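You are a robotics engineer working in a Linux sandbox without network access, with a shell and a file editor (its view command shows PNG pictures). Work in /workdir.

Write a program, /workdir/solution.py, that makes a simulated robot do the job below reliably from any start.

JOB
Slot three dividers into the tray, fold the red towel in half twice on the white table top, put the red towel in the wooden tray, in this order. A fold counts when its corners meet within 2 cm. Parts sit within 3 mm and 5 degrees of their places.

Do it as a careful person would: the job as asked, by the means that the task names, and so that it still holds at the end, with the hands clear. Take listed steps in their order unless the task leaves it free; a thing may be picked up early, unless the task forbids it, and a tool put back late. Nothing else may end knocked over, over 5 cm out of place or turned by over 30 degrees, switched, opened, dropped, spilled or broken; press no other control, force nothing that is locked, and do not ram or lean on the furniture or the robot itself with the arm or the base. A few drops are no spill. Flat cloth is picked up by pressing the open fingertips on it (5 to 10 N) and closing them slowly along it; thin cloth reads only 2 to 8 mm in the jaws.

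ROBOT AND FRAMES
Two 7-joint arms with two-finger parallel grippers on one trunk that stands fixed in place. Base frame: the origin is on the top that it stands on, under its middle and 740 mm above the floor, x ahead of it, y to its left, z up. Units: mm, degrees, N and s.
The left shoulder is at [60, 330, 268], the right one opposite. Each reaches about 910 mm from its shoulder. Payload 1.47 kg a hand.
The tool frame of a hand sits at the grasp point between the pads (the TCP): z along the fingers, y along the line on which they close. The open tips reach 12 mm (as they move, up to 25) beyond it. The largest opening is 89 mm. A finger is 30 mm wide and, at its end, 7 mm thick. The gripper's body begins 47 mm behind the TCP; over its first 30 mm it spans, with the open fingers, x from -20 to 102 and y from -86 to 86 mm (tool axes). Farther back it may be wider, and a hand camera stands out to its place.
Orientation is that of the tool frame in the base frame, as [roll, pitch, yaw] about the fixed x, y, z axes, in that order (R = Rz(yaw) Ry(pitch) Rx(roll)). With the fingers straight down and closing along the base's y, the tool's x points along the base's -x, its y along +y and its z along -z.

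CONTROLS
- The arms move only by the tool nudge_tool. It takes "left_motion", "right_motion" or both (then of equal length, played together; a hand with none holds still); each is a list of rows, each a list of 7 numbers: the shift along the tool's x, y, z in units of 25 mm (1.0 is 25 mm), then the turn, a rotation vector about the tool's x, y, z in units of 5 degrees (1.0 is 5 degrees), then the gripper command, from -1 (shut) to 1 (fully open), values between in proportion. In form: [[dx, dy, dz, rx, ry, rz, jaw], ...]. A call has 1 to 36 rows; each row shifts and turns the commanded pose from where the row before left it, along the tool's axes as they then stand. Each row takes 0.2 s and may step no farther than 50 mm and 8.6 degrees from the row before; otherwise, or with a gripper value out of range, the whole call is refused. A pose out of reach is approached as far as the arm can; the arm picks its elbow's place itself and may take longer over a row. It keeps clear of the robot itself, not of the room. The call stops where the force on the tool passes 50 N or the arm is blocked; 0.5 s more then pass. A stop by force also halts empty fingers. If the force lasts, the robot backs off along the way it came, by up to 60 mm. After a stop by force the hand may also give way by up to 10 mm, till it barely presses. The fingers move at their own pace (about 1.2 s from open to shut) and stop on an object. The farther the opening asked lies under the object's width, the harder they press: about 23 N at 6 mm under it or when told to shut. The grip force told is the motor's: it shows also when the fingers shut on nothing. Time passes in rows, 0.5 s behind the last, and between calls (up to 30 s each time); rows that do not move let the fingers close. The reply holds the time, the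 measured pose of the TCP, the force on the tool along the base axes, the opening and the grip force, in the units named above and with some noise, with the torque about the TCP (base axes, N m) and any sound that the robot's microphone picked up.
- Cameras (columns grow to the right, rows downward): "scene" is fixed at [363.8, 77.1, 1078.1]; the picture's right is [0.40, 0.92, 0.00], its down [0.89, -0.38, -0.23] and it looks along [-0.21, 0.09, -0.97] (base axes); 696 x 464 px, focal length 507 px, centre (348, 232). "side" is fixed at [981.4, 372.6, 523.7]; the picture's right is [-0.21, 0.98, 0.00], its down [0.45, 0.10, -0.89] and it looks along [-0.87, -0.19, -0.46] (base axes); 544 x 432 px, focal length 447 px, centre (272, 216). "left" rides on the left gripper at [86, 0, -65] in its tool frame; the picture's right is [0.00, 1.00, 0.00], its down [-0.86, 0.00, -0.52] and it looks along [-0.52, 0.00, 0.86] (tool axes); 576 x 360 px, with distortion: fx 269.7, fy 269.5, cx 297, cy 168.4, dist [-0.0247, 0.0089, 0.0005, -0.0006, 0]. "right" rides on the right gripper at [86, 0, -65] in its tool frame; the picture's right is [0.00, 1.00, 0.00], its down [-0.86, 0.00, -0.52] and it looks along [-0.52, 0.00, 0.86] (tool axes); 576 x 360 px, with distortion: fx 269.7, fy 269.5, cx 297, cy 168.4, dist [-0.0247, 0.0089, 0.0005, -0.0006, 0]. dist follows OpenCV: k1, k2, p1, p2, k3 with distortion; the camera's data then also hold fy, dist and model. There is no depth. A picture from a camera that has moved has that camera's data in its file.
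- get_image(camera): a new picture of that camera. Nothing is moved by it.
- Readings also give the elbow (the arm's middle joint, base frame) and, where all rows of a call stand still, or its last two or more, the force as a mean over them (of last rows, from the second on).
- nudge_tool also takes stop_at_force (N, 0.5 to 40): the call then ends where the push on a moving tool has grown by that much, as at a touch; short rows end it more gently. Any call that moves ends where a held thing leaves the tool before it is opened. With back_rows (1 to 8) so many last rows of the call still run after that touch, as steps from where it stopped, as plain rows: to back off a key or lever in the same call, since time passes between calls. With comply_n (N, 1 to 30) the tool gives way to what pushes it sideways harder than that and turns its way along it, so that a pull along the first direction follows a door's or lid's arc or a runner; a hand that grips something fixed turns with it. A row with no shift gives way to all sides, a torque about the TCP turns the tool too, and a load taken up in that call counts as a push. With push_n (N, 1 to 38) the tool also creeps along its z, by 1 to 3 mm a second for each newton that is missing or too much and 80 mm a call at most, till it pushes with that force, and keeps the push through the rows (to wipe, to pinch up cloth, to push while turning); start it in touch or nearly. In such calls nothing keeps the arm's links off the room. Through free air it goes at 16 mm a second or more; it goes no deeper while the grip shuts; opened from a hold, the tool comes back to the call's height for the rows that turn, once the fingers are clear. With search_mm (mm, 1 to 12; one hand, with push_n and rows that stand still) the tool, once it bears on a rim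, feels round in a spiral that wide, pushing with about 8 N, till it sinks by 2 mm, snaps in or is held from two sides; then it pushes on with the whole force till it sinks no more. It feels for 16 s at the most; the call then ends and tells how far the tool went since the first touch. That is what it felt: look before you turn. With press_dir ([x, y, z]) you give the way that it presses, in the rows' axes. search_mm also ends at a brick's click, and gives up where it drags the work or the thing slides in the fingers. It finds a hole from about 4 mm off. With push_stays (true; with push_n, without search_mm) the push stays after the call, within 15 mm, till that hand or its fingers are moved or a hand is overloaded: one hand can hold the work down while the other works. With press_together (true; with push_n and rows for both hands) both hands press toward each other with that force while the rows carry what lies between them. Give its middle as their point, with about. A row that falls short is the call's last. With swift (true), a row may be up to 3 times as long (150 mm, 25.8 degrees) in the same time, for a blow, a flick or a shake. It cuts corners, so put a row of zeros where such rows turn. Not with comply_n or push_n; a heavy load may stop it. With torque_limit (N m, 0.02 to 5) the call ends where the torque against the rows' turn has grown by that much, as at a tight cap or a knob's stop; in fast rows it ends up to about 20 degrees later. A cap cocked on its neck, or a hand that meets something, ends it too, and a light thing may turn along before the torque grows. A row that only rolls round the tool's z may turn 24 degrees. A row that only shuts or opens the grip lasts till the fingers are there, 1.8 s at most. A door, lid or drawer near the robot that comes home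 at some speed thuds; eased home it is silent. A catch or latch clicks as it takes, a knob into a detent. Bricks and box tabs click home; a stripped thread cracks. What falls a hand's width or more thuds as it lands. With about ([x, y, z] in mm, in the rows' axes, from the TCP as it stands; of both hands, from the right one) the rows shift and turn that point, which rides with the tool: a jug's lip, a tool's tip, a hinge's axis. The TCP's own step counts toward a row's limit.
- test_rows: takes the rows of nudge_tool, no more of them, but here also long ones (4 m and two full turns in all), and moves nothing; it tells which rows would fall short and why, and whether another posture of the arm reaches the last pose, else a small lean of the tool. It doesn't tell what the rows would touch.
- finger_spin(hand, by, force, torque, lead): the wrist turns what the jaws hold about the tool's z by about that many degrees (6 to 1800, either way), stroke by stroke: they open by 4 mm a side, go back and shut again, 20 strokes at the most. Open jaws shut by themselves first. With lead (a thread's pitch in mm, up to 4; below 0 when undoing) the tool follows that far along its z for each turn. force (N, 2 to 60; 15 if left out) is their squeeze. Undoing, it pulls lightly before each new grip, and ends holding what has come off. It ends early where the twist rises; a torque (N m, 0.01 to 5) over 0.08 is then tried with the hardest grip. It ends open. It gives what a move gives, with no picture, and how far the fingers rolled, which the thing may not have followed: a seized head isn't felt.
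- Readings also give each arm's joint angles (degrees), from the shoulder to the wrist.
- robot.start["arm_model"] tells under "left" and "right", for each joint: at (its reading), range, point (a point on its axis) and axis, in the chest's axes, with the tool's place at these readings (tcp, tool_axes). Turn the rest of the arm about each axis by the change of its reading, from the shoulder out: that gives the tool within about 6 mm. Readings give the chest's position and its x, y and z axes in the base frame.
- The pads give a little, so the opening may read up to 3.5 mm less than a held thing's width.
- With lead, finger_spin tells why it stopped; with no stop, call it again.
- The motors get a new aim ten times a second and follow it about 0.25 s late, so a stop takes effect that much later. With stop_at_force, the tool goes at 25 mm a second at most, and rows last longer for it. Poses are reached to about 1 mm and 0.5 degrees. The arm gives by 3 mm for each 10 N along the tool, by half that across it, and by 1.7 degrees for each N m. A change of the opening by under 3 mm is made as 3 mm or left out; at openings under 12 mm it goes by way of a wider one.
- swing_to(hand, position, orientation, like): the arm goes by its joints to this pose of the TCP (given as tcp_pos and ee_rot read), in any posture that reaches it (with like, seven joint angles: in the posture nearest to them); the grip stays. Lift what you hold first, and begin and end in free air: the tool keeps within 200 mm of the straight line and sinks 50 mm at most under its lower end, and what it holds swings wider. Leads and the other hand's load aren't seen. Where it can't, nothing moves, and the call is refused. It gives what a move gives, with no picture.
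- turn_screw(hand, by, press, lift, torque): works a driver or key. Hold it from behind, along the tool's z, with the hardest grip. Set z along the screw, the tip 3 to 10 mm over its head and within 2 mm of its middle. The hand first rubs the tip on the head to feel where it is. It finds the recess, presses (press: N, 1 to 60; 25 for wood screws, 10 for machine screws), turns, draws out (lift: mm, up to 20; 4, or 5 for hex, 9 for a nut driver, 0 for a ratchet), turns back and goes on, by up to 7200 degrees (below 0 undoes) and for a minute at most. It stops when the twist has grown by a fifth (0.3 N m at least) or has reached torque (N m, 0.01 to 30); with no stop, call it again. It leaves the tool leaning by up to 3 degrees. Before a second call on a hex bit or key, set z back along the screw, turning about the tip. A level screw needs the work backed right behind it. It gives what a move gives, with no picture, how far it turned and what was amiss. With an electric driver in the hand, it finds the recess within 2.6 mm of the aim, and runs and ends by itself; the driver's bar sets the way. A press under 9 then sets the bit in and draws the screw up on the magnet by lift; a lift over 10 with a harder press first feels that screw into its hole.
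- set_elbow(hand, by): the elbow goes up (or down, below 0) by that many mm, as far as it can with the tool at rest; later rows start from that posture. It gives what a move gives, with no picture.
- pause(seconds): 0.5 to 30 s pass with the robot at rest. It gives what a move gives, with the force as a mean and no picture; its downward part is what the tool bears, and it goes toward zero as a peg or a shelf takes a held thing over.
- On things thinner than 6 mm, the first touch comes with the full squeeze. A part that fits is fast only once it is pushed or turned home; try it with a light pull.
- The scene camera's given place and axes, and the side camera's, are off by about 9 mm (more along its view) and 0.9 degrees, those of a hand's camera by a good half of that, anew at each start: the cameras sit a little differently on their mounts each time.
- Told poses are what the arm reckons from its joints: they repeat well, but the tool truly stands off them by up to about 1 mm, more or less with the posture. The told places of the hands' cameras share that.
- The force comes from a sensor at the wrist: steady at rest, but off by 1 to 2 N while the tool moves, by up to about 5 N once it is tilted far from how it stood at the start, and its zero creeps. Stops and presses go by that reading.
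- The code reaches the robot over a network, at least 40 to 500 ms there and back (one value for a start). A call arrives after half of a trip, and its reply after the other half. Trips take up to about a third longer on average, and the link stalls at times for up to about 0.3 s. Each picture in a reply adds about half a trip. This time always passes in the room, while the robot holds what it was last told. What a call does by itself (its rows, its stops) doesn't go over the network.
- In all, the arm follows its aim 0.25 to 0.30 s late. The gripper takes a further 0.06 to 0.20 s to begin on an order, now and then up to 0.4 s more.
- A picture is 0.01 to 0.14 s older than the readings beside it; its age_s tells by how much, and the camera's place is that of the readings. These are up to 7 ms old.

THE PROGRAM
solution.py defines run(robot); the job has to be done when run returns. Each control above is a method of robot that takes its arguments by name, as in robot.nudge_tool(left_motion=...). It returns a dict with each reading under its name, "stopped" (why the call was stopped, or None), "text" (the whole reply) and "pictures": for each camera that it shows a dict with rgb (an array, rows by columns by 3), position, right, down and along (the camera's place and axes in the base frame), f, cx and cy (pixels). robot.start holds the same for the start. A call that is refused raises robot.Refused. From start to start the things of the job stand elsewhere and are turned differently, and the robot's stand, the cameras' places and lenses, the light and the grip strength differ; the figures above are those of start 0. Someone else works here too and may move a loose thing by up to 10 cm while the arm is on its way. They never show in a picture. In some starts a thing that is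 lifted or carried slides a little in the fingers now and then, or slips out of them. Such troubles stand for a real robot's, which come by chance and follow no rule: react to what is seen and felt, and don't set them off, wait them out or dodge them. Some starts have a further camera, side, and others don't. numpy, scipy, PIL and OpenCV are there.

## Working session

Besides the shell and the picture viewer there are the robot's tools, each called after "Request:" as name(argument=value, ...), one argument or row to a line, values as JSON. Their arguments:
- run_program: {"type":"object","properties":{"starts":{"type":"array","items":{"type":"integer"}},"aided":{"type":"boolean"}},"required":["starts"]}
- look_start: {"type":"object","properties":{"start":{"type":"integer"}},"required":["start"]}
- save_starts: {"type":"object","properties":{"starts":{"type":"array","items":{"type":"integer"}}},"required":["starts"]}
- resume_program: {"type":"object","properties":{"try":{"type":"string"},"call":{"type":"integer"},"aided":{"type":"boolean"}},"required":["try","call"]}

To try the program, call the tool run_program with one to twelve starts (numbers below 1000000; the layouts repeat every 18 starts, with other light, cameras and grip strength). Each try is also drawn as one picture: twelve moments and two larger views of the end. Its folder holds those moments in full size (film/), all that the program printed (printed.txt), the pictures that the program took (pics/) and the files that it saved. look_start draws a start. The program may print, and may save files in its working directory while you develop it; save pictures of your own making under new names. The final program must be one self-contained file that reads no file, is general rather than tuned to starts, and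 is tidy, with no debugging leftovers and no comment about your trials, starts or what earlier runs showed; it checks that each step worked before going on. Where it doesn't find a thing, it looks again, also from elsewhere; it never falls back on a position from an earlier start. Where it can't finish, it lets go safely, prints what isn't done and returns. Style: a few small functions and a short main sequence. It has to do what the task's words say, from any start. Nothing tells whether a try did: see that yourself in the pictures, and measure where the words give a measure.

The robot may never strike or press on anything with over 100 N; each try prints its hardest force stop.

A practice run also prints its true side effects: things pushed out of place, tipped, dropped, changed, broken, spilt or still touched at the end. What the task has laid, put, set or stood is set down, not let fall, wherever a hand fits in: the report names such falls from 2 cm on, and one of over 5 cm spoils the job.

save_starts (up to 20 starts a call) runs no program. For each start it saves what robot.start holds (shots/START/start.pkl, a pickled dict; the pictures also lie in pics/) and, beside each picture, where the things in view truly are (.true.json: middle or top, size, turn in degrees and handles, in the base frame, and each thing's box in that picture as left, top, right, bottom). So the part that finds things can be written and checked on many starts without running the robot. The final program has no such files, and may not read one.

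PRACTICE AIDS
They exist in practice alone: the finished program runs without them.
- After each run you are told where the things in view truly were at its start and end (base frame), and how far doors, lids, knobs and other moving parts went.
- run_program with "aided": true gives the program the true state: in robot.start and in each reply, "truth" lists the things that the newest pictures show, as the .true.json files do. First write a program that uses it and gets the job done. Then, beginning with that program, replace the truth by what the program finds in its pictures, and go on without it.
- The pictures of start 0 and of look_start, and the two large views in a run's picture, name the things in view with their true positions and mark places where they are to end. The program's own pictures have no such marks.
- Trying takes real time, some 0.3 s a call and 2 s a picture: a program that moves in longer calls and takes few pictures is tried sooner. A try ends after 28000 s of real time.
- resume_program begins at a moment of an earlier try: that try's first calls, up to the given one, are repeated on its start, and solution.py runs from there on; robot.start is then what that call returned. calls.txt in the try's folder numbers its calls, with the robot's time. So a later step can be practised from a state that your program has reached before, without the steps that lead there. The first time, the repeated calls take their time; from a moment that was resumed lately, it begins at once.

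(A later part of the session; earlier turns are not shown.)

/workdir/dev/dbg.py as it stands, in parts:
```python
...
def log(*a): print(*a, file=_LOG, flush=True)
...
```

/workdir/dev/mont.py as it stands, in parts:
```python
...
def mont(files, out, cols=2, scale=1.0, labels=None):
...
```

Request:
run_program(
  starts=[0,1,2,3,7,8,13,14,16,17],
  aided=true,
)

```text
start 0: the program ran to its end; ended at 105 s after 57 calls; force stops 0; side effects: pressed on utility half wall with the arm or base; picture: runs/007_start0/film.png
truly, at the start (base frame, mm): tray divider middle [280.0, -180.0, 30.0], turned 178.0 degrees; tray divider middle [281.0, -140.0, 30.0], turned 178.0 degrees; tray divider middle [282.0, -100.0, 30.0], turned 178.0 degrees; red towel middle [234.0, 113.0, 22.0], its own corners [[336.0, 174.0, 1.0], [249.0, 229.0, 1.0], [83.0, 60.0, 1.0], [291.0, 15.0, 1.0]], 28% lying open; white table top top [100.0, 200.0, 0.0], turned 90.0 degrees; wooden tray top [274.0, 550.0, 6.0], turned 90.0 degrees; wooden tray middle [222.0, 550.0, 20.0], turned 90.0 degrees; slotted block middle [281.0, -140.0, 11.0], turned 178.0 degrees
truly, at the end (base frame, mm): tray divider middle [253.0, 593.0, 30.0], turned -121.0 degrees; tray divider middle [110.0, 550.0, 46.0], turned -90.0 degrees; tray divider middle [75.0, 550.0, 30.0], turned -90.0 degrees; red towel middle [234.0, 113.0, 22.0], its own corners [[336.0, 174.0, 1.0], [249.0, 229.0, 1.0], [83.0, 60.0, 1.0], [291.0, 15.0, 1.0]], 28% lying open; white table top top [100.0, 200.0, 0.0], turned 90.0 degrees; wooden tray top [275.0, 550.0, 6.0], turned 90.0 degrees; wooden tray middle [223.0, 550.0, 20.0], turned 90.0 degrees

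start 1: the program ran to its end; ended at 93 s after 57 calls; force stops 0; side effects: none; picture: runs/007_start1/film.png
truly, at the start (base frame, mm): tray divider middle [252.0, 208.0, 30.0], turned -15.0 degrees; tray divider middle [242.0, 169.0, 30.0], turned -15.0 degrees; tray divider middle [232.0, 130.0, 30.0], turned -15.0 degrees; red towel middle [175.0, -136.0, 20.0], its own corners [[95.0, -208.0, 1.0], [210.0, -229.0, 1.0], [315.0, -55.0, 1.0], [97.0, 13.0, 1.0]], 31% lying open; white table top top [300.0, -200.0, 0.0], turned -90.0 degrees; wooden tray top [126.0, -550.0, 6.0], turned -90.0 degrees; slotted block middle [242.0, 169.0, 11.0], turned -15.0 degrees; wooden tray middle [178.0, -550.0, 20.0], turned -90.0 degrees
truly, at the end (base frame, mm): tray divider middle [253.0, -550.0, 30.0], turned -90.0 degrees; tray divider middle [289.0, -549.0, 30.0], turned -90.0 degrees; tray divider middle [461.0, -258.0, 24.0], turned -55.0 degrees; red towel middle [175.0, -136.0, 20.0], its own corners [[95.0, -208.0, 1.0], [210.0, -229.0, 1.0], [315.0, -55.0, 1.0], [97.0, 13.0, 1.0]], 31% lying open; white table top top [300.0, -200.0, 0.0], turned -90.0 degrees; wooden tray top [124.0, -550.0, 6.0], turned -90.0 degrees; wooden tray middle [176.0, -550.0, 20.0], turned -90.0 degrees

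start 2: the program ran to its end; ended at 91 s after 57 calls; force stops 0; side effects: none; picture: runs/007_start2/film.png
truly, at the start (base frame, mm): tray divider middle [136.0, 160.0, 30.0], turned 22.0 degrees; tray divider middle [151.0, 123.0, 30.0], turned 22.0 degrees; tray divider middle [167.0, 86.0, 30.0], turned 22.0 degrees; red towel middle [188.0, -98.0, 20.0], its own corners [[94.0, -147.0, 5.0], [196.0, -199.0, 1.0], [335.0, -49.0, 1.0], [130.0, -23.0, 3.0]], 25% lying open; white table top top [300.0, -200.0, 0.0], turned -90.0 degrees; wooden tray top [126.0, -550.0, 6.0], turned -90.0 degrees; wooden tray middle [178.0, -550.0, 20.0], turned -90.0 degrees
truly, at the end (base frame, mm): tray divider middle [255.0, -549.0, 30.0], turned -90.0 degrees; tray divider middle [290.0, -550.0, 30.0], turned -90.0 degrees; tray divider middle [324.0, -550.0, 47.0], turned -89.0 degrees; red towel middle [188.0, -98.0, 20.0], its own corners [[94.0, -147.0, 5.0], [196.0, -199.0, 1.0], [335.0, -49.0, 1.0], [130.0, -23.0, 3.0]], 25% lying open; white table top top [300.0, -200.0, 0.0], turned -90.0 degrees; wooden tray top [124.0, -550.0, 6.0], turned -90.0 degrees; wooden tray middle [177.0, -550.0, 20.0], turned -90.0 degrees

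start 3: the program ran to its end; ended at 108 s after 57 calls; force stops 0; side effects: pressed on utility half wall with the arm or base; picture: runs/007_start3/film.png
truly, at the start (base frame, mm): tray divider middle [258.0, -259.0, 30.0], turned 168.0 degrees; tray divider middle [267.0, -220.0, 30.0], turned 168.0 degrees; tray divider middle [275.0, -181.0, 30.0], turned 168.0 degrees; red towel middle [214.0, 59.0, 20.0], its own corners [[311.0, 133.0, 1.0], [210.0, 167.0, 1.0], [68.0, -6.0, 1.0], [228.0, -105.0, 1.0]], 30% lying open; white table top top [100.0, 200.0, 0.0], turned 90.0 degrees; wooden tray top [274.0, 550.0, 6.0], turned 90.0 degrees; slotted block middle [267.0, -220.0, 11.0], turned 168.0 degrees; wooden tray middle [222.0, 550.0, 20.0], turned 90.0 degrees
truly, at the end (base frame, mm): tray divider middle [145.0, 550.0, 47.0], turned -91.0 degrees; tray divider middle [109.0, 551.0, 30.0], turned -90.0 degrees; tray divider middle [74.0, 549.0, 45.0], turned -90.0 degrees; red towel middle [214.0, 59.0, 20.0], its own corners [[311.0, 133.0, 1.0], [210.0, 167.0, 1.0], [68.0, -6.0, 1.0], [228.0, -105.0, 1.0]], 30% lying open; white table top top [100.0, 200.0, 0.0], turned 90.0 degrees; wooden tray top [274.0, 550.0, 6.0], turned 90.0 degrees; wooden tray middle [222.0, 550.0, 20.0], turned 90.0 degrees; slotted block middle [267.0, -220.0, 11.0], turned 168.0 degrees

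start 7: the program ran to its end; ended at 99 s after 57 calls; force stops 0; side effects: none; picture: runs/007_start7/film.png
truly, at the start (base frame, mm): tray divider middle [302.0, 274.0, 30.0], turned -35.0 degrees; tray divider middle [279.0, 242.0, 30.0], turned -35.0 degrees; tray divider middle [256.0, 209.0, 30.0], turned -35.0 degrees; red towel middle [226.0, -143.0, 21.0], its own corners [[142.0, -225.0, 3.0], [247.0, -241.0, 1.0], [345.0, -54.0, 1.0], [189.0, 11.0, 1.0]], 26% lying open; white table top top [300.0, -200.0, 0.0], turned -90.0 degrees; wooden tray top [126.0, -550.0, 6.0], turned -90.0 degrees; wooden tray middle [178.0, -550.0, 20.0], turned -90.0 degrees
truly, at the end (base frame, mm): tray divider middle [436.0, 138.0, 24.0], turned -71.0 degrees; tray divider middle [291.0, -551.0, 30.0], turned 90.0 degrees; tray divider middle [326.0, -549.0, 43.0], turned 90.0 degrees; red towel middle [226.0, -143.0, 21.0], its own corners [[142.0, -225.0, 3.0], [247.0, -241.0, 1.0], [345.0, -54.0, 1.0], [189.0, 11.0, 1.0]], 26% lying open; white table top top [300.0, -200.0, 0.0], turned -90.0 degrees; wooden tray top [125.0, -550.0, 6.0], turned -90.0 degrees; wooden tray middle [177.0, -550.0, 20.0], turned -90.0 degrees; slotted block middle [279.0, 241.0, 11.0], turned -35.0 degrees

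start 8: the program ran to its end; ended at 66 s after 59 calls; force stops 0; side effects: pressed on utility half wall with the arm or base; picture: runs/007_start8/film.png
truly, at the start (base frame, mm): tray divider middle [262.0, -159.0, 30.0], turned 145.0 degrees; tray divider middle [284.0, -126.0, 30.0], turned 145.0 degrees; tray divider middle [307.0, -93.0, 30.0], turned 145.0 degrees; red towel middle [210.0, 162.0, 20.0], its own corners [[270.0, 258.0, 1.0], [165.0, 260.0, 3.0], [83.0, 53.0, 1.0], [297.0, 104.0, 1.0]], 28% lying open; white table top top [100.0, 200.0, 0.0], turned 90.0 degrees; wooden tray top [274.0, 550.0, 6.0], turned 90.0 degrees; wooden tray middle [222.0, 550.0, 20.0], turned 90.0 degrees; slotted block middle [284.0, -126.0, 11.0], turned 145.0 degrees
truly, at the end (base frame, mm): tray divider middle [261.0, -159.0, 30.0], turned 145.0 degrees; tray divider middle [284.0, -126.0, 30.0], turned 145.0 degrees; tray divider middle [107.0, 562.0, 48.0], turned -95.0 degrees; red towel middle [210.0, 162.0, 20.0], its own corners [[270.0, 258.0, 1.0], [165.0, 260.0, 3.0], [83.0, 53.0, 1.0], [297.0, 104.0, 1.0]], 28% lying open; white table top top [100.0, 200.0, 0.0], turned 90.0 degrees; wooden tray top [274.0, 550.0, 6.0], turned 90.0 degrees; wooden tray middle [222.0, 550.0, 20.0], turned 90.0 degrees

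start 13: the program ran to its end; ended at 103 s after 57 calls; force stops 0; side effects: pressed on utility half wall with the arm or base; picture: runs/007_start13/film.png
truly, at the start (base frame, mm): tray divider middle [318.0, -179.0, 30.0], turned -177.0 degrees; tray divider middle [315.0, -139.0, 30.0], turned -177.0 degrees; tray divider middle [313.0, -99.0, 30.0], turned -177.0 degrees; red towel middle [181.0, 156.0, 20.0], its own corners [[283.0, 217.0, 1.0], [199.0, 269.0, 1.0], [53.0, 121.0, 1.0], [138.0, 0.0, 1.0]], 26% lying open; white table top top [100.0, 200.0, 0.0], turned 90.0 degrees; wooden tray top [274.0, 550.0, 6.0], turned 90.0 degrees; wooden tray middle [222.0, 550.0, 20.0], turned 90.0 degrees; slotted block middle [315.0, -139.0, 11.0], turned -177.0 degrees
truly, at the end (base frame, mm): tray divider middle [144.0, 549.0, 47.0], turned -90.0 degrees; tray divider middle [108.0, 550.0, 30.0], turned -90.0 degrees; tray divider middle [74.0, 550.0, 30.0], turned -90.0 degrees; red towel middle [181.0, 156.0, 20.0], its own corners [[283.0, 217.0, 1.0], [199.0, 269.0, 1.0], [53.0, 121.0, 1.0], [138.0, 0.0, 1.0]], 26% lying open; white table top top [100.0, 200.0, 0.0], turned 90.0 degrees; wooden tray top [274.0, 550.0, 6.0], turned 90.0 degrees; wooden tray middle [222.0, 550.0, 20.0], turned 90.0 degrees

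start 14: the program ran to its end; ended at 94 s after 57 calls; force stops 0; side effects: none; picture: runs/007_start14/film.png
truly, at the start (base frame, mm): tray divider middle [76.0, 220.0, 30.0], turned 23.0 degrees; tray divider middle [92.0, 183.0, 30.0], turned 23.0 degrees; tray divider middle [107.0, 146.0, 30.0], turned 23.0 degrees; red towel middle [225.0, -77.0, 20.0], its own corners [[122.0, -147.0, 1.0], [220.0, -180.0, 4.0], [356.0, -34.0, 1.0], [181.0, 56.0, 1.0]], 29% lying open; white table top top [300.0, -200.0, 0.0], turned -90.0 degrees; wooden tray top [126.0, -550.0, 6.0], turned -90.0 degrees; wooden tray middle [178.0, -550.0, 20.0], turned -90.0 degrees
truly, at the end (base frame, mm): tray divider middle [76.0, 220.0, 30.0], turned 23.0 degrees; tray divider middle [92.0, 183.0, 30.0], turned 23.0 degrees; tray divider middle [323.0, -549.0, 30.0], turned -90.0 degrees; red towel middle [225.0, -77.0, 20.0], its own corners [[122.0, -147.0, 1.0], [220.0, -180.0, 4.0], [356.0, -34.0, 1.0], [181.0, 56.0, 1.0]], 29% lying open; white table top top [300.0, -200.0, 0.0], turned -90.0 degrees; wooden tray top [124.0, -550.0, 6.0], turned -90.0 degrees; wooden tray middle [176.0, -550.0, 20.0], turned -90.0 degrees

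start 16: the program ran to its end; ended at 109 s after 57 calls; force stops 0; side effects: none; picture: runs/007_start16/film.png
truly, at the start (base frame, mm): tray divider middle [202.0, 131.0, 30.0], turned -27.0 degrees; tray divider middle [184.0, 96.0, 30.0], turned -27.0 degrees; tray divider middle [166.0, 60.0, 30.0], turned -27.0 degrees; red towel middle [237.0, -160.0, 19.0], its own corners [[176.0, -231.0, 1.0], [275.0, -259.0, 1.0], [335.0, -42.0, 1.0], [170.0, -8.0, 1.0]], 27% lying open; white table top top [300.0, -250.0, 0.0], turned -90.0 degrees; wooden tray top [125.0, -600.0, 6.0], turned -90.0 degrees; wooden tray middle [178.0, -600.0, 20.0], turned -90.0 degrees; slotted block middle [184.0, 96.0, 11.0], turned -27.0 degrees
truly, at the end (base frame, mm): tray divider middle [255.0, -599.0, 47.0], turned 91.0 degrees; tray divider middle [288.0, -601.0, 47.0], turned 92.0 degrees; tray divider middle [325.0, -601.0, 30.0], turned 90.0 degrees; red towel middle [237.0, -160.0, 19.0], its own corners [[176.0, -231.0, 1.0], [275.0, -259.0, 1.0], [335.0, -42.0, 1.0], [170.0, -8.0, 1.0]], 27% lying open; white table top top [300.0, -250.0, 0.0], turned -90.0 degrees; wooden tray top [125.0, -600.0, 6.0], turned -90.0 degrees; wooden tray middle [177.0, -600.0, 20.0], turned -90.0 degrees

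start 17: the program ran to its end; ended at 77 s after 57 calls; force stops 0; side effects: pressed on utility half wall with the arm or base; picture: runs/007_start17/film.png
truly, at the start (base frame, mm): tray divider middle [301.0, -268.0, 30.0], turned 165.0 degrees; tray divider middle [312.0, -229.0, 30.0], turned 165.0 degrees; tray divider middle [322.0, -191.0, 30.0], turned 165.0 degrees; red towel middle [182.0, 146.0, 20.0], its own corners [[288.0, 191.0, 1.0], [175.0, 245.0, 1.0], [37.0, 114.0, 1.0], [213.0, 84.0, 42.0]], 26% lying open; white table top top [100.0, 200.0, 0.0], turned 90.0 degrees; wooden tray top [274.0, 550.0, 6.0], turned 90.0 degrees; wooden tray middle [222.0, 550.0, 20.0], turned 90.0 degrees; slotted block middle [312.0, -229.0, 11.0], turned 165.0 degrees
truly, at the end (base frame, mm): tray divider middle [301.0, -268.0, 30.0], turned 165.0 degrees; tray divider middle [312.0, -229.0, 30.0], turned 165.0 degrees; tray divider middle [103.0, 550.0, 46.0], turned -95.0 degrees; red towel middle [182.0, 146.0, 20.0], its own corners [[288.0, 191.0, 1.0], [175.0, 245.0, 1.0], [37.0, 114.0, 1.0], [213.0, 84.0, 42.0]], 26% lying open; white table top top [100.0, 200.0, 0.0], turned 90.0 degrees; wooden tray top [274.0, 550.0, 6.0], turned 90.0 degrees; wooden tray middle [222.0, 550.0, 20.0], turned 90.0 degrees; slotted block middle [312.0, -229.0, 11.0], turned 165.0 degrees
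```

```bash
cd /workdir; cat > dev/l7.py <<'EOF'
import sys,re,ast
d=sys.argv[1]; h=sys.argv[2]
for l in open(d+'/log.txt'):
    if l.startswith('[{'):
        print('    ',[(t['centre'],t['yaw'],t['tilt']) for t in ast.literal_eval(l)])
    elif '|' in l:
        p=l.strip().split('|'); print(p[0],p[1] if h=='left' else p[2], '' if h!='left' else p[2][p[2].rfind(']')+1:][:50])
    else: print('    ',l.strip())
EOF
python3 dev/l7.py runs/007_start0 left; echo; python3 dev/l7.py runs/007_start1 right | head -24; python3 dev/l7.py runs/007_start14 right | tail -24 | head -8
```

```text
t 5.7   left [326.9 330.2 440.7   0.   10.1] F[0.0, 0.1, -0.2] w88.8 q[-7, -44, 3, 120, 3, 93, -3]  
t 8.6   left [387.3 330.5 180.5   0.2  29.7] F[-0.1, 0.2, -0.8] w88.8 q[-3, -47, 6, 174, 9, 22, -6]  
view t 15.0   left [265.1 -99.3 164.1  -2.2  25.3] F[0.0, -0.2, -0.1] w88.8 q[-21, -28, 90, 131, 7, 38, 64]  
down t 18.6   left [282.6 -99.3  54.6  -2.   -0.3] F[-0.3, 0.1, 0.0] w25.6 q[-66, -29, 127, 123, 35, 43, 35]  
grip t 20.2   left [282.5 -99.4  54.2  -2.   -0.3] F[-0.4, -0.2, -0.1] w6.0 q[-66, -29, 127, 123, 35, 42, 35]  
     [([279.0, -180.0, 30.0], 178.0, 0), ([281.0, -140.0, 30.0], 178.0, 0), ([282.0, -99.0, 30.0], 178.0, 1)]
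view t 29.9   left [162.5 550.2 164.3  77.6  21.5] F[0.0, 0.1, -0.7] w6.0 q[-76, -75, 22, 181, 22, 53, 1]  
hover t 31.9   left [ 76.1 550.3 104.6  89.9  -0.1] F[-0.2, 0.2, -0.5] w6.0 q[-97, -44, 14, 174, 13, 50, -5]  
hover t 32.9   left [ 77.8 549.5  95.4  89.8   0.2] F[-0.3, 0.0, -0.1] w6.0 q[-96, -43, 15, 175, 14, 47, -5]  
     [([279.0, -180.0, 30.0], 178.0, 0), ([281.0, -140.0, 30.0], 178.0, 0), ([77.0, 548.0, 65.0], -90.0, 1)]
in t 34.6   left [ 77.7 549.8  94.2  89.8  -0.1] F[-0.6, 0.0, 0.6] w6.0 q[-96, -42, 15, 175, 14, 47, -5]   stopped in row 2 (left hand): the force on the to
     [-0.03, -0.02, -0.05]
     [([279.0, -180.0, 30.0], 178.0, 0), ([281.0, -140.0, 30.0], 178.0, 0), ([77.0, 548.0, 64.0], -90.0, 0)]
view t 44.8   left [ 262.8 -140.8  165.1   -1.9   25.4] F[0.2, 0.0, 0.0] w88.8 q[-29, -45, 95, 122, 31, 46, 49]  
down t 48.2   left [ 281.5 -138.8   54.5   -1.8    0. ] F[-0.2, -0.1, 0.1] w25.6 q[-61, -42, 120, 113, 46, 52, 32]  
grip t 49.8   left [ 281.5 -138.9   54.5   -1.9   -0. ] F[-0.2, -0.6, 0.2] w6.0 q[-61, -42, 120, 113, 46, 52, 31]  
     [([279.0, -179.0, 30.0], 178.0, 0), ([281.0, -139.0, 30.0], 178.0, 0), ([74.0, 550.0, 30.0], -90.0, 0)]
view t 59.5   left [174.9 541.9 166.9  80.7  22.3] F[0.1, 0.1, -0.8] w6.0 q[-70, -76, 23, 181, 19, 53, 12]  
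hover t 61.5   left [111.9 549.8 104.3  89.9   0.1] F[0.2, 0.0, -0.2] w6.0 q[-88, -43, 15, 173, 13, 49, 3]  
hover t 62.5   left [112.  550.5  96.6  90.   -0. ] F[-1.5, -0.4, 3.5] w6.0 q[-88, -41, 15, 174, 13, 47, 4]  
     [([279.0, -179.0, 30.0], 178.0, 0), ([112.0, 547.0, 62.0], -90.0, 1), ([74.0, 550.0, 30.0], -90.0, 0)]
in t 64.1   left [111.6 550.6  95.8  90.1  -0. ] F[-0.7, 0.2, -0.5] w6.0 q[-88, -41, 15, 174, 13, 46, 4]   stopped in row 2 (left hand): the force on the to
     [-0.05, 0.01, 0.04]
     [([279.0, -179.0, 30.0], 178.0, 0), ([111.0, 547.0, 62.0], -90.0, 1), ([75.0, 550.0, 30.0], -90.0, 0)]
view t 74.5   left [ 262.4 -179.4  165.9   -2.4   24.9] F[0.0, 0.1, -0.2] w88.8 q[-37, -41, 103, 114, 23, 46, 56]  
down t 78.0   left [ 280.1 -179.6   54.7   -2.     0.1] F[-0.2, 0.0, 0.0] w25.6 q[-68, -43, 127, 105, 42, 53, 37]  
grip t 79.7   left [ 280.  -179.7   54.9   -2.    -0.4] F[-0.1, 0.1, 0.0] w6.0 q[-68, -43, 127, 104, 43, 54, 37]  
     [([279.0, -179.0, 30.0], 178.0, 0), ([110.0, 550.0, 46.0], -90.0, 9), ([75.0, 550.0, 30.0], -90.0, 0)]
view t 89.4   left [191.7 536.1 164.2  83.1  23. ] F[-0.3, 0.2, -0.3] w0.0 q[-64, -73, 25, 180, 16, 51, 22]   stopped in row 28 (left hand): the held thing lef
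hover t 91.4   left [146.2 550.  105.2  90.   -0.1] F[-0.1, 0.2, 0.1] w0.0 q[-80, -39, 14, 171, 12, 47, 12]  
hover t 92.4   left [147.7 550.1  95.2  89.9  -0. ] F[-0.1, 0.1, 0.0] w0.0 q[-80, -37, 15, 172, 13, 44, 12]  
     [([253.0, 593.0, 30.0], -121.0, 84), ([110.0, 550.0, 46.0], -90.0, 9), ([75.0, 550.0, 30.0], -90.0, 0)]
in t 96.8   left [147.9 550.5  50.6  89.9  -0. ] F[-0.3, 0.1, 0.1] w0.0 q[-80, -25, 16, 175, 13, 30, 12]  
     [-0.01, -0.04, 0.01]
     [([253.0, 593.0, 30.0], -121.0, 84), ([110.0, 550.0, 46.0], -90.0, 9), ([75.0, 550.0, 30.0], -90.0, 0)]

t 5.6   right [ 326.8 -330.1  441.5    0.1   10. ] F[0.5, -0.2, 0.4] w88.9 q[0, -44, 0, 120, 0, 93, 0] 
t 7.9   right [ 387.3 -329.8  180.6   -0.3   29.9] F[-0.7, 0.3, 0.3] w88.9 q[0, -47, 0, 175, 0, 22, 0] 
view t 13.4   right [214.3 133.9 165.9 -14.5  25. ] F[-0.1, 0.2, 0.4] w88.9 q[-29, -29, 104, 119, 4, 53, 88] 
down t 16.4   right [232.  128.5  54.6 -15.2   0.1] F[-0.1, 0.2, 0.2] w25.5 q[-61, -29, 129, 121, 33, 43, 61] 
grip t 17.9   right [231.9 128.5  54.7 -15.2   0.1] F[0.1, 0.2, 0.0] w6.1 q[-61, -29, 129, 121, 33, 43, 61] 
     [([252.0, 207.0, 30.0], -15.0, 0), ([242.0, 168.0, 30.0], -15.0, 0), ([231.0, 129.0, 30.0], -15.0, 0)]
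view t 24.2   right [ 447.5 -336.2  170.9  -64.1   16.4] F[0.2, 0.2, 0.2] w0.0 q[-44, -23, 49, 145, 3, 44, 65] stopped in row 14 (right hand): the held thing left the tool; the commanded pose is now th 
hover t 27.0   right [ 323.9 -549.2  105.1  -89.9    0. ] F[0.1, 0.2, 0.0] w0.0 q[-58, -13, 19, 152, 7, 39, 44] 
hover t 28.6   right [ 321.9 -551.    95.4  -90.     0. ] F[0.0, 0.1, 0.1] w0.0 q[-59, -11, 19, 153, 6, 38, 45] 
     [([252.0, 207.0, 30.0], -15.0, 0), ([242.0, 168.0, 30.0], -15.0, 0), ([461.0, -258.0, 24.0], -55.0, 0)]
in t 32.6   right [ 323.6 -549.9   50.   -90.    -0. ] F[0.3, 0.1, 0.1] w0.0 q[-59, -3, 20, 155, 2, 27, 48] 
     [-0.02, 0.04, 0.01]
     [([252.0, 207.0, 30.0], -15.0, 0), ([242.0, 168.0, 30.0], -15.0, 0), ([461.0, -258.0, 24.0], -55.0, 0)]
view t 41.5   right [230.9 172.6 164.8 -15.6  25.2] F[0.4, 0.4, 0.0] w88.9 q[28, 32, 63, 104, -54, 77, 127] 
down t 44.8   right [241.9 169.3  54.5 -14.7  -0.1] F[0.1, 0.1, 0.1] w26.2 q[16, 46, 62, 110, -50, 56, 117] 
grip t 46.2   right [241.9 169.2  54.4 -14.7  -0.1] F[0.1, -0.3, 0.0] w6.1 q[16, 46, 62, 110, -50, 56, 117] 
     [([252.0, 207.0, 30.0], -15.0, 0), ([242.0, 169.0, 30.0], -15.0, 0), ([461.0, -258.0, 24.0], -55.0, 0)]
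view t 55.2   right [ 291.9 -533.3  163.5  -89.6   25. ] F[0.5, 0.1, -0.1] w6.1 q[-148, 63, 128, 160, -70, 83, 110] 
hover t 56.9   right [ 287.6 -549.7  104.2  269.7    0.1] F[0.2, 0.2, -0.3] w6.1 q[-146, 68, 105, 151, -65, 78, 95] 
hover t 57.9   right [ 288.4 -549.6   95.2  -89.9   -0. ] F[0.1, 0.0, -0.4] w6.1 q[-146, 68, 104, 151, -67, 77, 95] 
     [([252.0, 207.0, 30.0], -15.0, 0), ([289.0, -549.0, 66.0], -90.0, 0), ([461.0, -258.0, 24.0], -55.0, 0)]
in t 59.4   right [ 289.  -550.2   90.2  -89.9   -0. ] F[0.2, 0.1, -0.5] w6.1 q[-145, 67, 103, 151, -68, 76, 96] stopped in row 4 (right hand): the force on the tool changed by as much as was asked; the 
     [-0.03, 0.04, -0.01]
     [([252.0, 207.0, 30.0], -15.0, 0), ([289.0, -550.0, 61.0], -90.0, 0), ([461.0, -258.0, 24.0], -55.0, 0)]
     [0.04, 0.03, 0.02]
     [([76.0, 220.0, 30.0], 23.0, 0), ([92.0, 183.0, 30.0], 23.0, 0), ([323.0, -549.0, 30.0], -90.0, 0)]
view t 42.6   right [196.8 138.6 169.2  10.5  22.2] F[-0.9, 0.1, 0.8] w88.9 q[46, 3, 35, 126, -32, 47, 92] stopped in row 25 (left hand): the arm was blocked (arm near the other arm); the commanded 
down t 45.0   right [148.3 159.7 133.5  16.3  10.6] F[0.1, -0.2, 0.2] w26.0 q[46, 12, 37, 122, -24, 46, 83] 
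grip t 46.5   right [148.3 159.7 133.5  16.3  10.6] F[0.0, -0.2, 0.3] w0.0 q[46, 12, 37, 122, -24, 46, 83] 
     [([76.0, 220.0, 30.0], 23.0, 0), ([92.0, 183.0, 30.0], 23.0, 0), ([323.0, -549.0, 30.0], -90.0, 0)]
view t 54.0   right [ 290.4 -534.7  162.8  -89.7   25. ] F[0.2, 0.0, 0.0] w0.0 q[-20, -38, -10, 165, -39, 46, 87] 
hover t 55.7   right [ 288.1 -549.8  104.8  269.9   -0.3] F[-0.1, -0.3, 0.4] w0.0 q[-11, -20, -33, 156, -16, 42, 58] 
```

View /workdir/runs/007_start0/film.png

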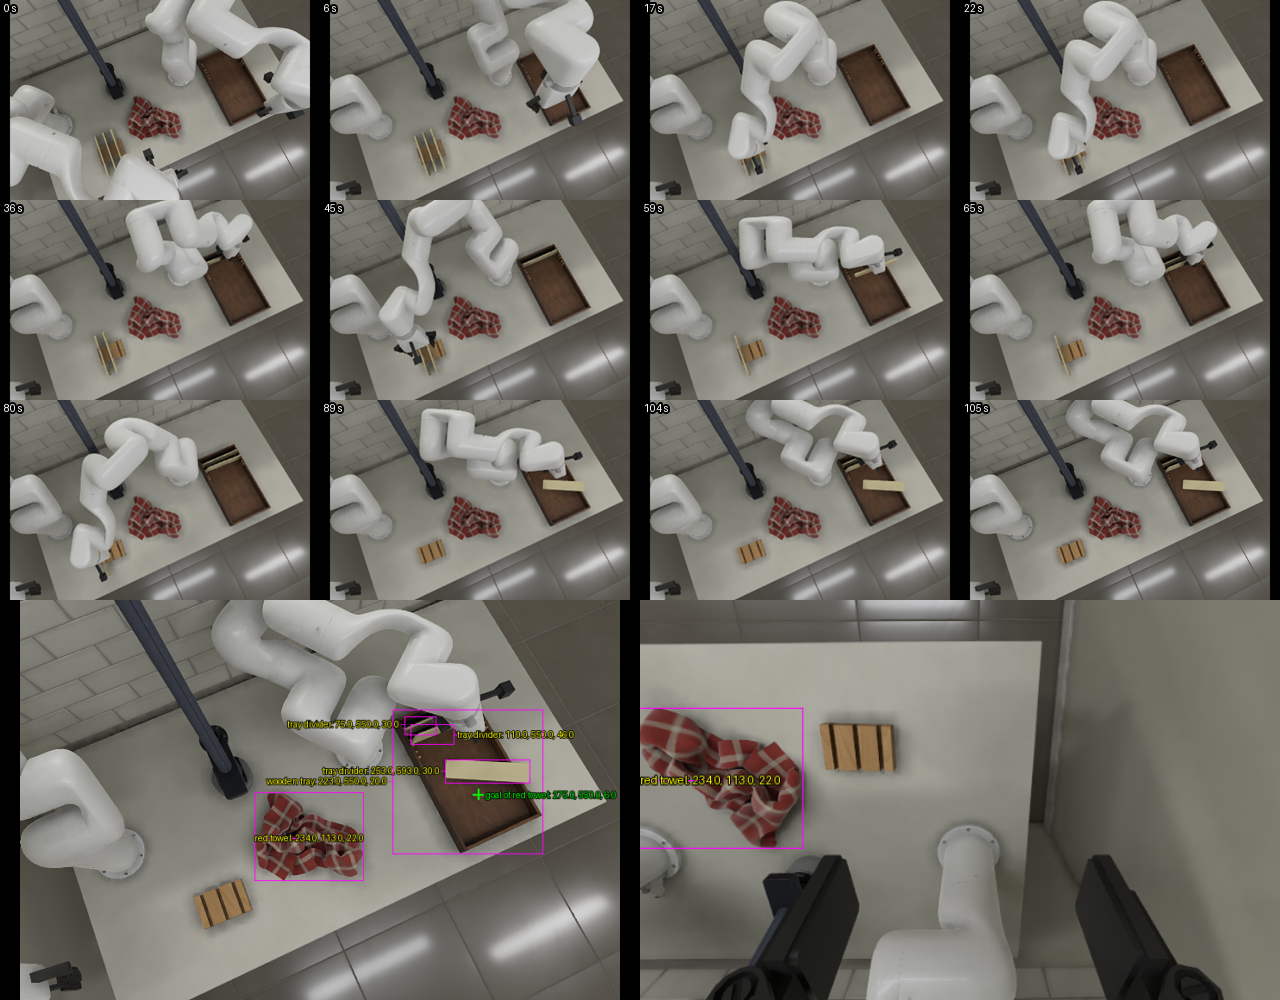

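```bash
cd /workdir/dev; python3 -c "
from geo import *
from scipy.spatial.transform import Rotation as Rot
for s in (0,1,2,3,7,8,13,14,16,17):
  for k in range(3):
    out=[]
    for tag in ('held','slot','hover'):
      f=glob.glob(f'../runs/007_start{s}/snap*{tag}{k}.pkl')[0]
      d=pickle.load(open(f,'rb')); h=list(d['pictures'])[0]
      R=Rot.from_euler('xyz',d[h+'_ee_rot'],degrees=True).as_matrix(); p=np.array(d[h+'_tcp_pos'])
      t=min([t for t in d['truth'] if t['name']=='tray divider'],key=lambda t:np.linalg.norm(t['centre']-p))
      out.append(f\"{R.T@(t['centre']-p)} tilt {t['tilt']} w {d[h+'_gripper_width']} f {d[h+'_grasp_force']}\")
    print(s,k,' | '.join(out))
"; grep -h -o "stopped in.*\|the arm was.*" ../runs/007_start*/log.txt | cut -c1-100| sed 's/row [0-9]*//' | sort | uniq -c
```

```text
0 0 [ 0.  -0.  23.7] tilt 0 w 6.0 f 22.2 | [-1.   0.1 30. ] tilt 22 w 6.0 f 22.7 | [-1.6 -0.6 30.4] tilt 1 w 6.0 f 22.2
0 1 [-0.9 -0.2 24.2] tilt 0 w 6.0 f 21.9 | [-2.9  0.4 34.4] tilt 22 w 6.0 f 22.4 | [-3.5  0.2 34.6] tilt 1 w 6.0 f 22.1
0 2 [ 0.2  0.1 24.9] tilt 0 w 6.0 f 22.3 | [-42.4 -83.2 110.1] tilt 9 w 0.0 f 19.0 | [ -0.2 -37.7  49.2] tilt 9 w 0.0 f 18.8
1 0 [ 0.4  0.4 25.1] tilt 0 w 6.1 f 21.0 | [-103.2  -46.8  122.6] tilt 0 w 0.0 f 17.8 | [-293.  -139.5   70.7] tilt 0 w 0.0 f 17.4
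1 1 [ 0.3 -0.1 24.5] tilt 0 w 6.1 f 21.4 | [ 1.  -0.9 23.1] tilt 25 w 6.1 f 21.3 | [-0.6 -0.7 29.2] tilt 0 w 6.1 f 20.9
1 2 [ 0.8 -0.1 29.1] tilt 0 w 6.1 f 20.9 | [ 0.3 -0.1 34.7] tilt 24 w 6.1 f 21.0 | [-1.   0.1 35.3] tilt 1 w 6.1 f 21.1
2 0 [-0.6  0.1 23.5] tilt 0 w 5.9 f 19.6 | [-0.4  0.2 23.5] tilt 25 w 5.9 f 19.0 | [-0.6 -0.  23.7] tilt 0 w 5.9 f 19.0
2 1 [ 1.2  0.6 24.9] tilt 0 w 5.9 f 19.8 | [ 0.9 -0.4 24.5] tilt 25 w 5.9 f 19.4 | [ 0.9  0.2 24.4] tilt 0 w 5.9 f 19.6
2 2 [ 1.2  0.4 25. ] tilt 0 w 5.9 f 19.4 | [ 0.3  0.  24.6] tilt 25 w 5.9 f 19.1 | [ 0.4  0.6 24.4] tilt 0 w 5.9 f 19.3
3 0 [ 0.8 -0.3 24.7] tilt 1 w 5.9 f 27.0 | [ 1.  -0.  25.5] tilt 22 w 5.9 f 26.7 | [ 0.3 -0.5 24.7] tilt 0 w 5.9 f 26.8
3 1 [-0.   0.4 23.6] tilt 0 w 5.9 f 26.7 | [ 0.5  0.1 23.9] tilt 23 w 5.9 f 27.3 | [-0.5  0.3 24.6] tilt 0 w 5.9 f 27.2
3 2 [ 1.4  0.2 25. ] tilt 0 w 5.9 f 26.8 | [ 1.4  0.1 24.3] tilt 24 w 5.9 f 27.3 | [ 0.8  0.2 24.1] tilt 0 w 5.9 f 27.7
7 0 [ 0.4  0.3 24.1] tilt 0 w 6.1 f 27.6 | [ 0.6 -0.1 24.8] tilt 25 w 6.1 f 27.8 | [ 0.7  0.6 25. ] tilt 0 w 6.1 f 27.2
7 1 [ 0.3  0.5 24.3] tilt 0 w 6.1 f 26.9 | [ 0.6 -0.1 27.3] tilt 25 w 6.1 f 26.6 | [ 0.1 -0.7 27.4] tilt 0 w 6.1 f 27.1
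7 2 [ 0.7  0.  23.8] tilt 0 w 6.1 f 27.0 | [ 82.  -48.6 132.3] tilt 0 w 0.0 f 22.1 | [  1.7 -38.3  64.6] tilt 0 w 0.0 f 22.2
8 0 [ 0.8  0.5 24.3] tilt 0 w 5.9 f 20.3 | [ 1.1 -0.5 26.8] tilt 24 w 5.9 f 20.5 | [ 0.4  0.3 26.4] tilt 16 w 5.9 f 19.8
8 1 [ 34.6 -29.  117.2] tilt 11 w 0.0 f 15.3 | [ 29.6 -28.6 119. ] tilt 11 w 0.0 f 16.4 | [ 28.4 -33.  118.4] tilt 11 w 0.0 f 15.6
8 2 [ 24.2 -42.5 130.2] tilt 11 w 0.0 f 17.0 | [ 20.  -40.7 130.5] tilt 11 w 0.0 f 16.7 | [ 16.7 -45.  129.3] tilt 11 w 0.0 f 16.9
13 0 [ 0.7  0.3 24.1] tilt 0 w 6.1 f 27.0 | [-0.1  0.4 23.9] tilt 22 w 6.1 f 27.4 | [ 0.4 -0.3 24.4] tilt 0 w 6.1 f 27.1
13 1 [ 0.5 -0.7 25.3] tilt 1 w 6.1 f 27.2 | [ 0.2 -0.1 24.9] tilt 23 w 6.1 f 27.3 | [ 0.3  0.3 24.4] tilt 0 w 6.1 f 27.4
13 2 [ 0.1 -0.3 25.6] tilt 0 w 6.1 f 27.0 | [-0.1  0.2 25.3] tilt 23 w 6.1 f 27.2 | [-1.  -0.2 25.7] tilt 0 w 6.1 f 26.9
14 0 [ 0.2 -1.2 24.9] tilt 0 w 5.9 f 22.1 | [-0.6 -1.1 31.4] tilt 25 w 5.9 f 22.4 | [-0.5 -1.2 30.7] tilt 0 w 5.9 f 22.3
14 1 [-65.1 -37.4  94.4] tilt 0 w 0.0 f 18.7 | [-43.  -32.3 126.5] tilt 0 w 0.0 f 18.8 | [ -0.2 -35.3  65.1] tilt 0 w 0.0 f 18.8
14 2 [-133.1  -24.9   93.9] tilt 0 w 0.0 f 18.6 | [-42.9 -67.5 129.6] tilt 0 w 0.0 f 18.1 | [ -1.  -69.8  65. ] tilt 0 w 0.0 f 18.1
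16 0 [ 0.5 -0.2 23.6] tilt 1 w 5.9 f 27.4 | [-0.8  0.6 23.1] tilt 26 w 5.9 f 27.1 | [-0.6  0.2 23.9] tilt 1 w 5.9 f 27.3
16 1 [ 0.2 -0.3 24.6] tilt 0 w 5.9 f 26.4 | [-1.1 -0.  24.9] tilt 25 w 5.9 f 27.2 | [-1.9  0.6 25.1] tilt 0 w 5.9 f 26.9
16 2 [-0.  -0.4 23.8] tilt 0 w 5.9 f 27.3 | [-0.4  0.4 29.8] tilt 24 w 5.9 f 27.0 | [-0.4  0.4 29.7] tilt 1 w 5.9 f 26.7
17 0 [ 0.3 -0.3 24.8] tilt 0 w 5.9 f 26.8 | [-3.4  0.3 33. ] tilt 24 w 5.9 f 27.2 | [-3.9  0.9 33.6] tilt 15 w 5.9 f 26.6
17 1 [-13.9  -7.7  95.3] tilt 12 w 0.0 f 22.8 | [-19.2  -8.5 100.1] tilt 12 w 0.0 f 22.9 | [-16.8 -11.4  97.6] tilt 12 w 0.0 f 22.4
17 2 [ -1.  -23.5 106.5] tilt 12 w 0.0 f 23.0 | [ -4.1 -27.5 108.9] tilt 12 w 0.0 f 22.4 | [ -5.6 -29.4 109.4] tilt 12 w 0.0 f 22.6
      2 stopped in  (left hand): the arm was blocked (arm near the other arm); the commanded
     13 stopped in  (left hand): the arm was blocked (forearm on something outside); the comm
     17 stopped in  (left hand): the arm was blocked (upper arm on something outside); the co
      8 stopped in  (left hand): the force on the tool changed by as much as was asked; the c
      1 stopped in  (left hand): the held thing left the tool; the commanded pose is now the
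      2 stopped in  (right hand): the force on the tool changed by as much as was asked; the
      9 stopped in  (right hand): the force on the tool changed by as much as was asked; the 
      1 stopped in  (right hand): the held thing left the tool; the commanded pose is now th
      1 stopped in  (right hand): the held thing left the tool; the commanded pose is now the
```

```bash
cd /workdir/dev; python3 -c "
from geo import *; from mont import mont
ims=[]
for s,tag in ((0,'div0'),(16,'div0'),(1,'div1'),(13,'hover1')):
    d=pickle.load(open(glob.glob(f'../runs/007_start{s}/snap*{tag}.pkl')[0],'rb')); p=list(d['pictures'].values())[0]
    im=cv2.GaussianBlur(p['rgb'].astype(np.float32),(0,0),.7)+8
    L=np.log(im); br=im.sum(2); w=np.median(L[br>np.percentile(br,55)],0); L=L-w
    yel=L[...,1]-L[...,2]; red=L[...,0]-L[...,1]
    ims+=[p['rgb'][:,:,::-1].copy(),cv2.applyColorMap(np.clip(yel*400+40,0,255).astype(np.uint8),cv2.COLORMAP_TURBO),cv2.applyColorMap(np.clip(red*200+20,0,255).astype(np.uint8),cv2.COLORMAP_TURBO)]
mont(ims,'../view/a.png',3,1)
"
```

```text
(no output)
```

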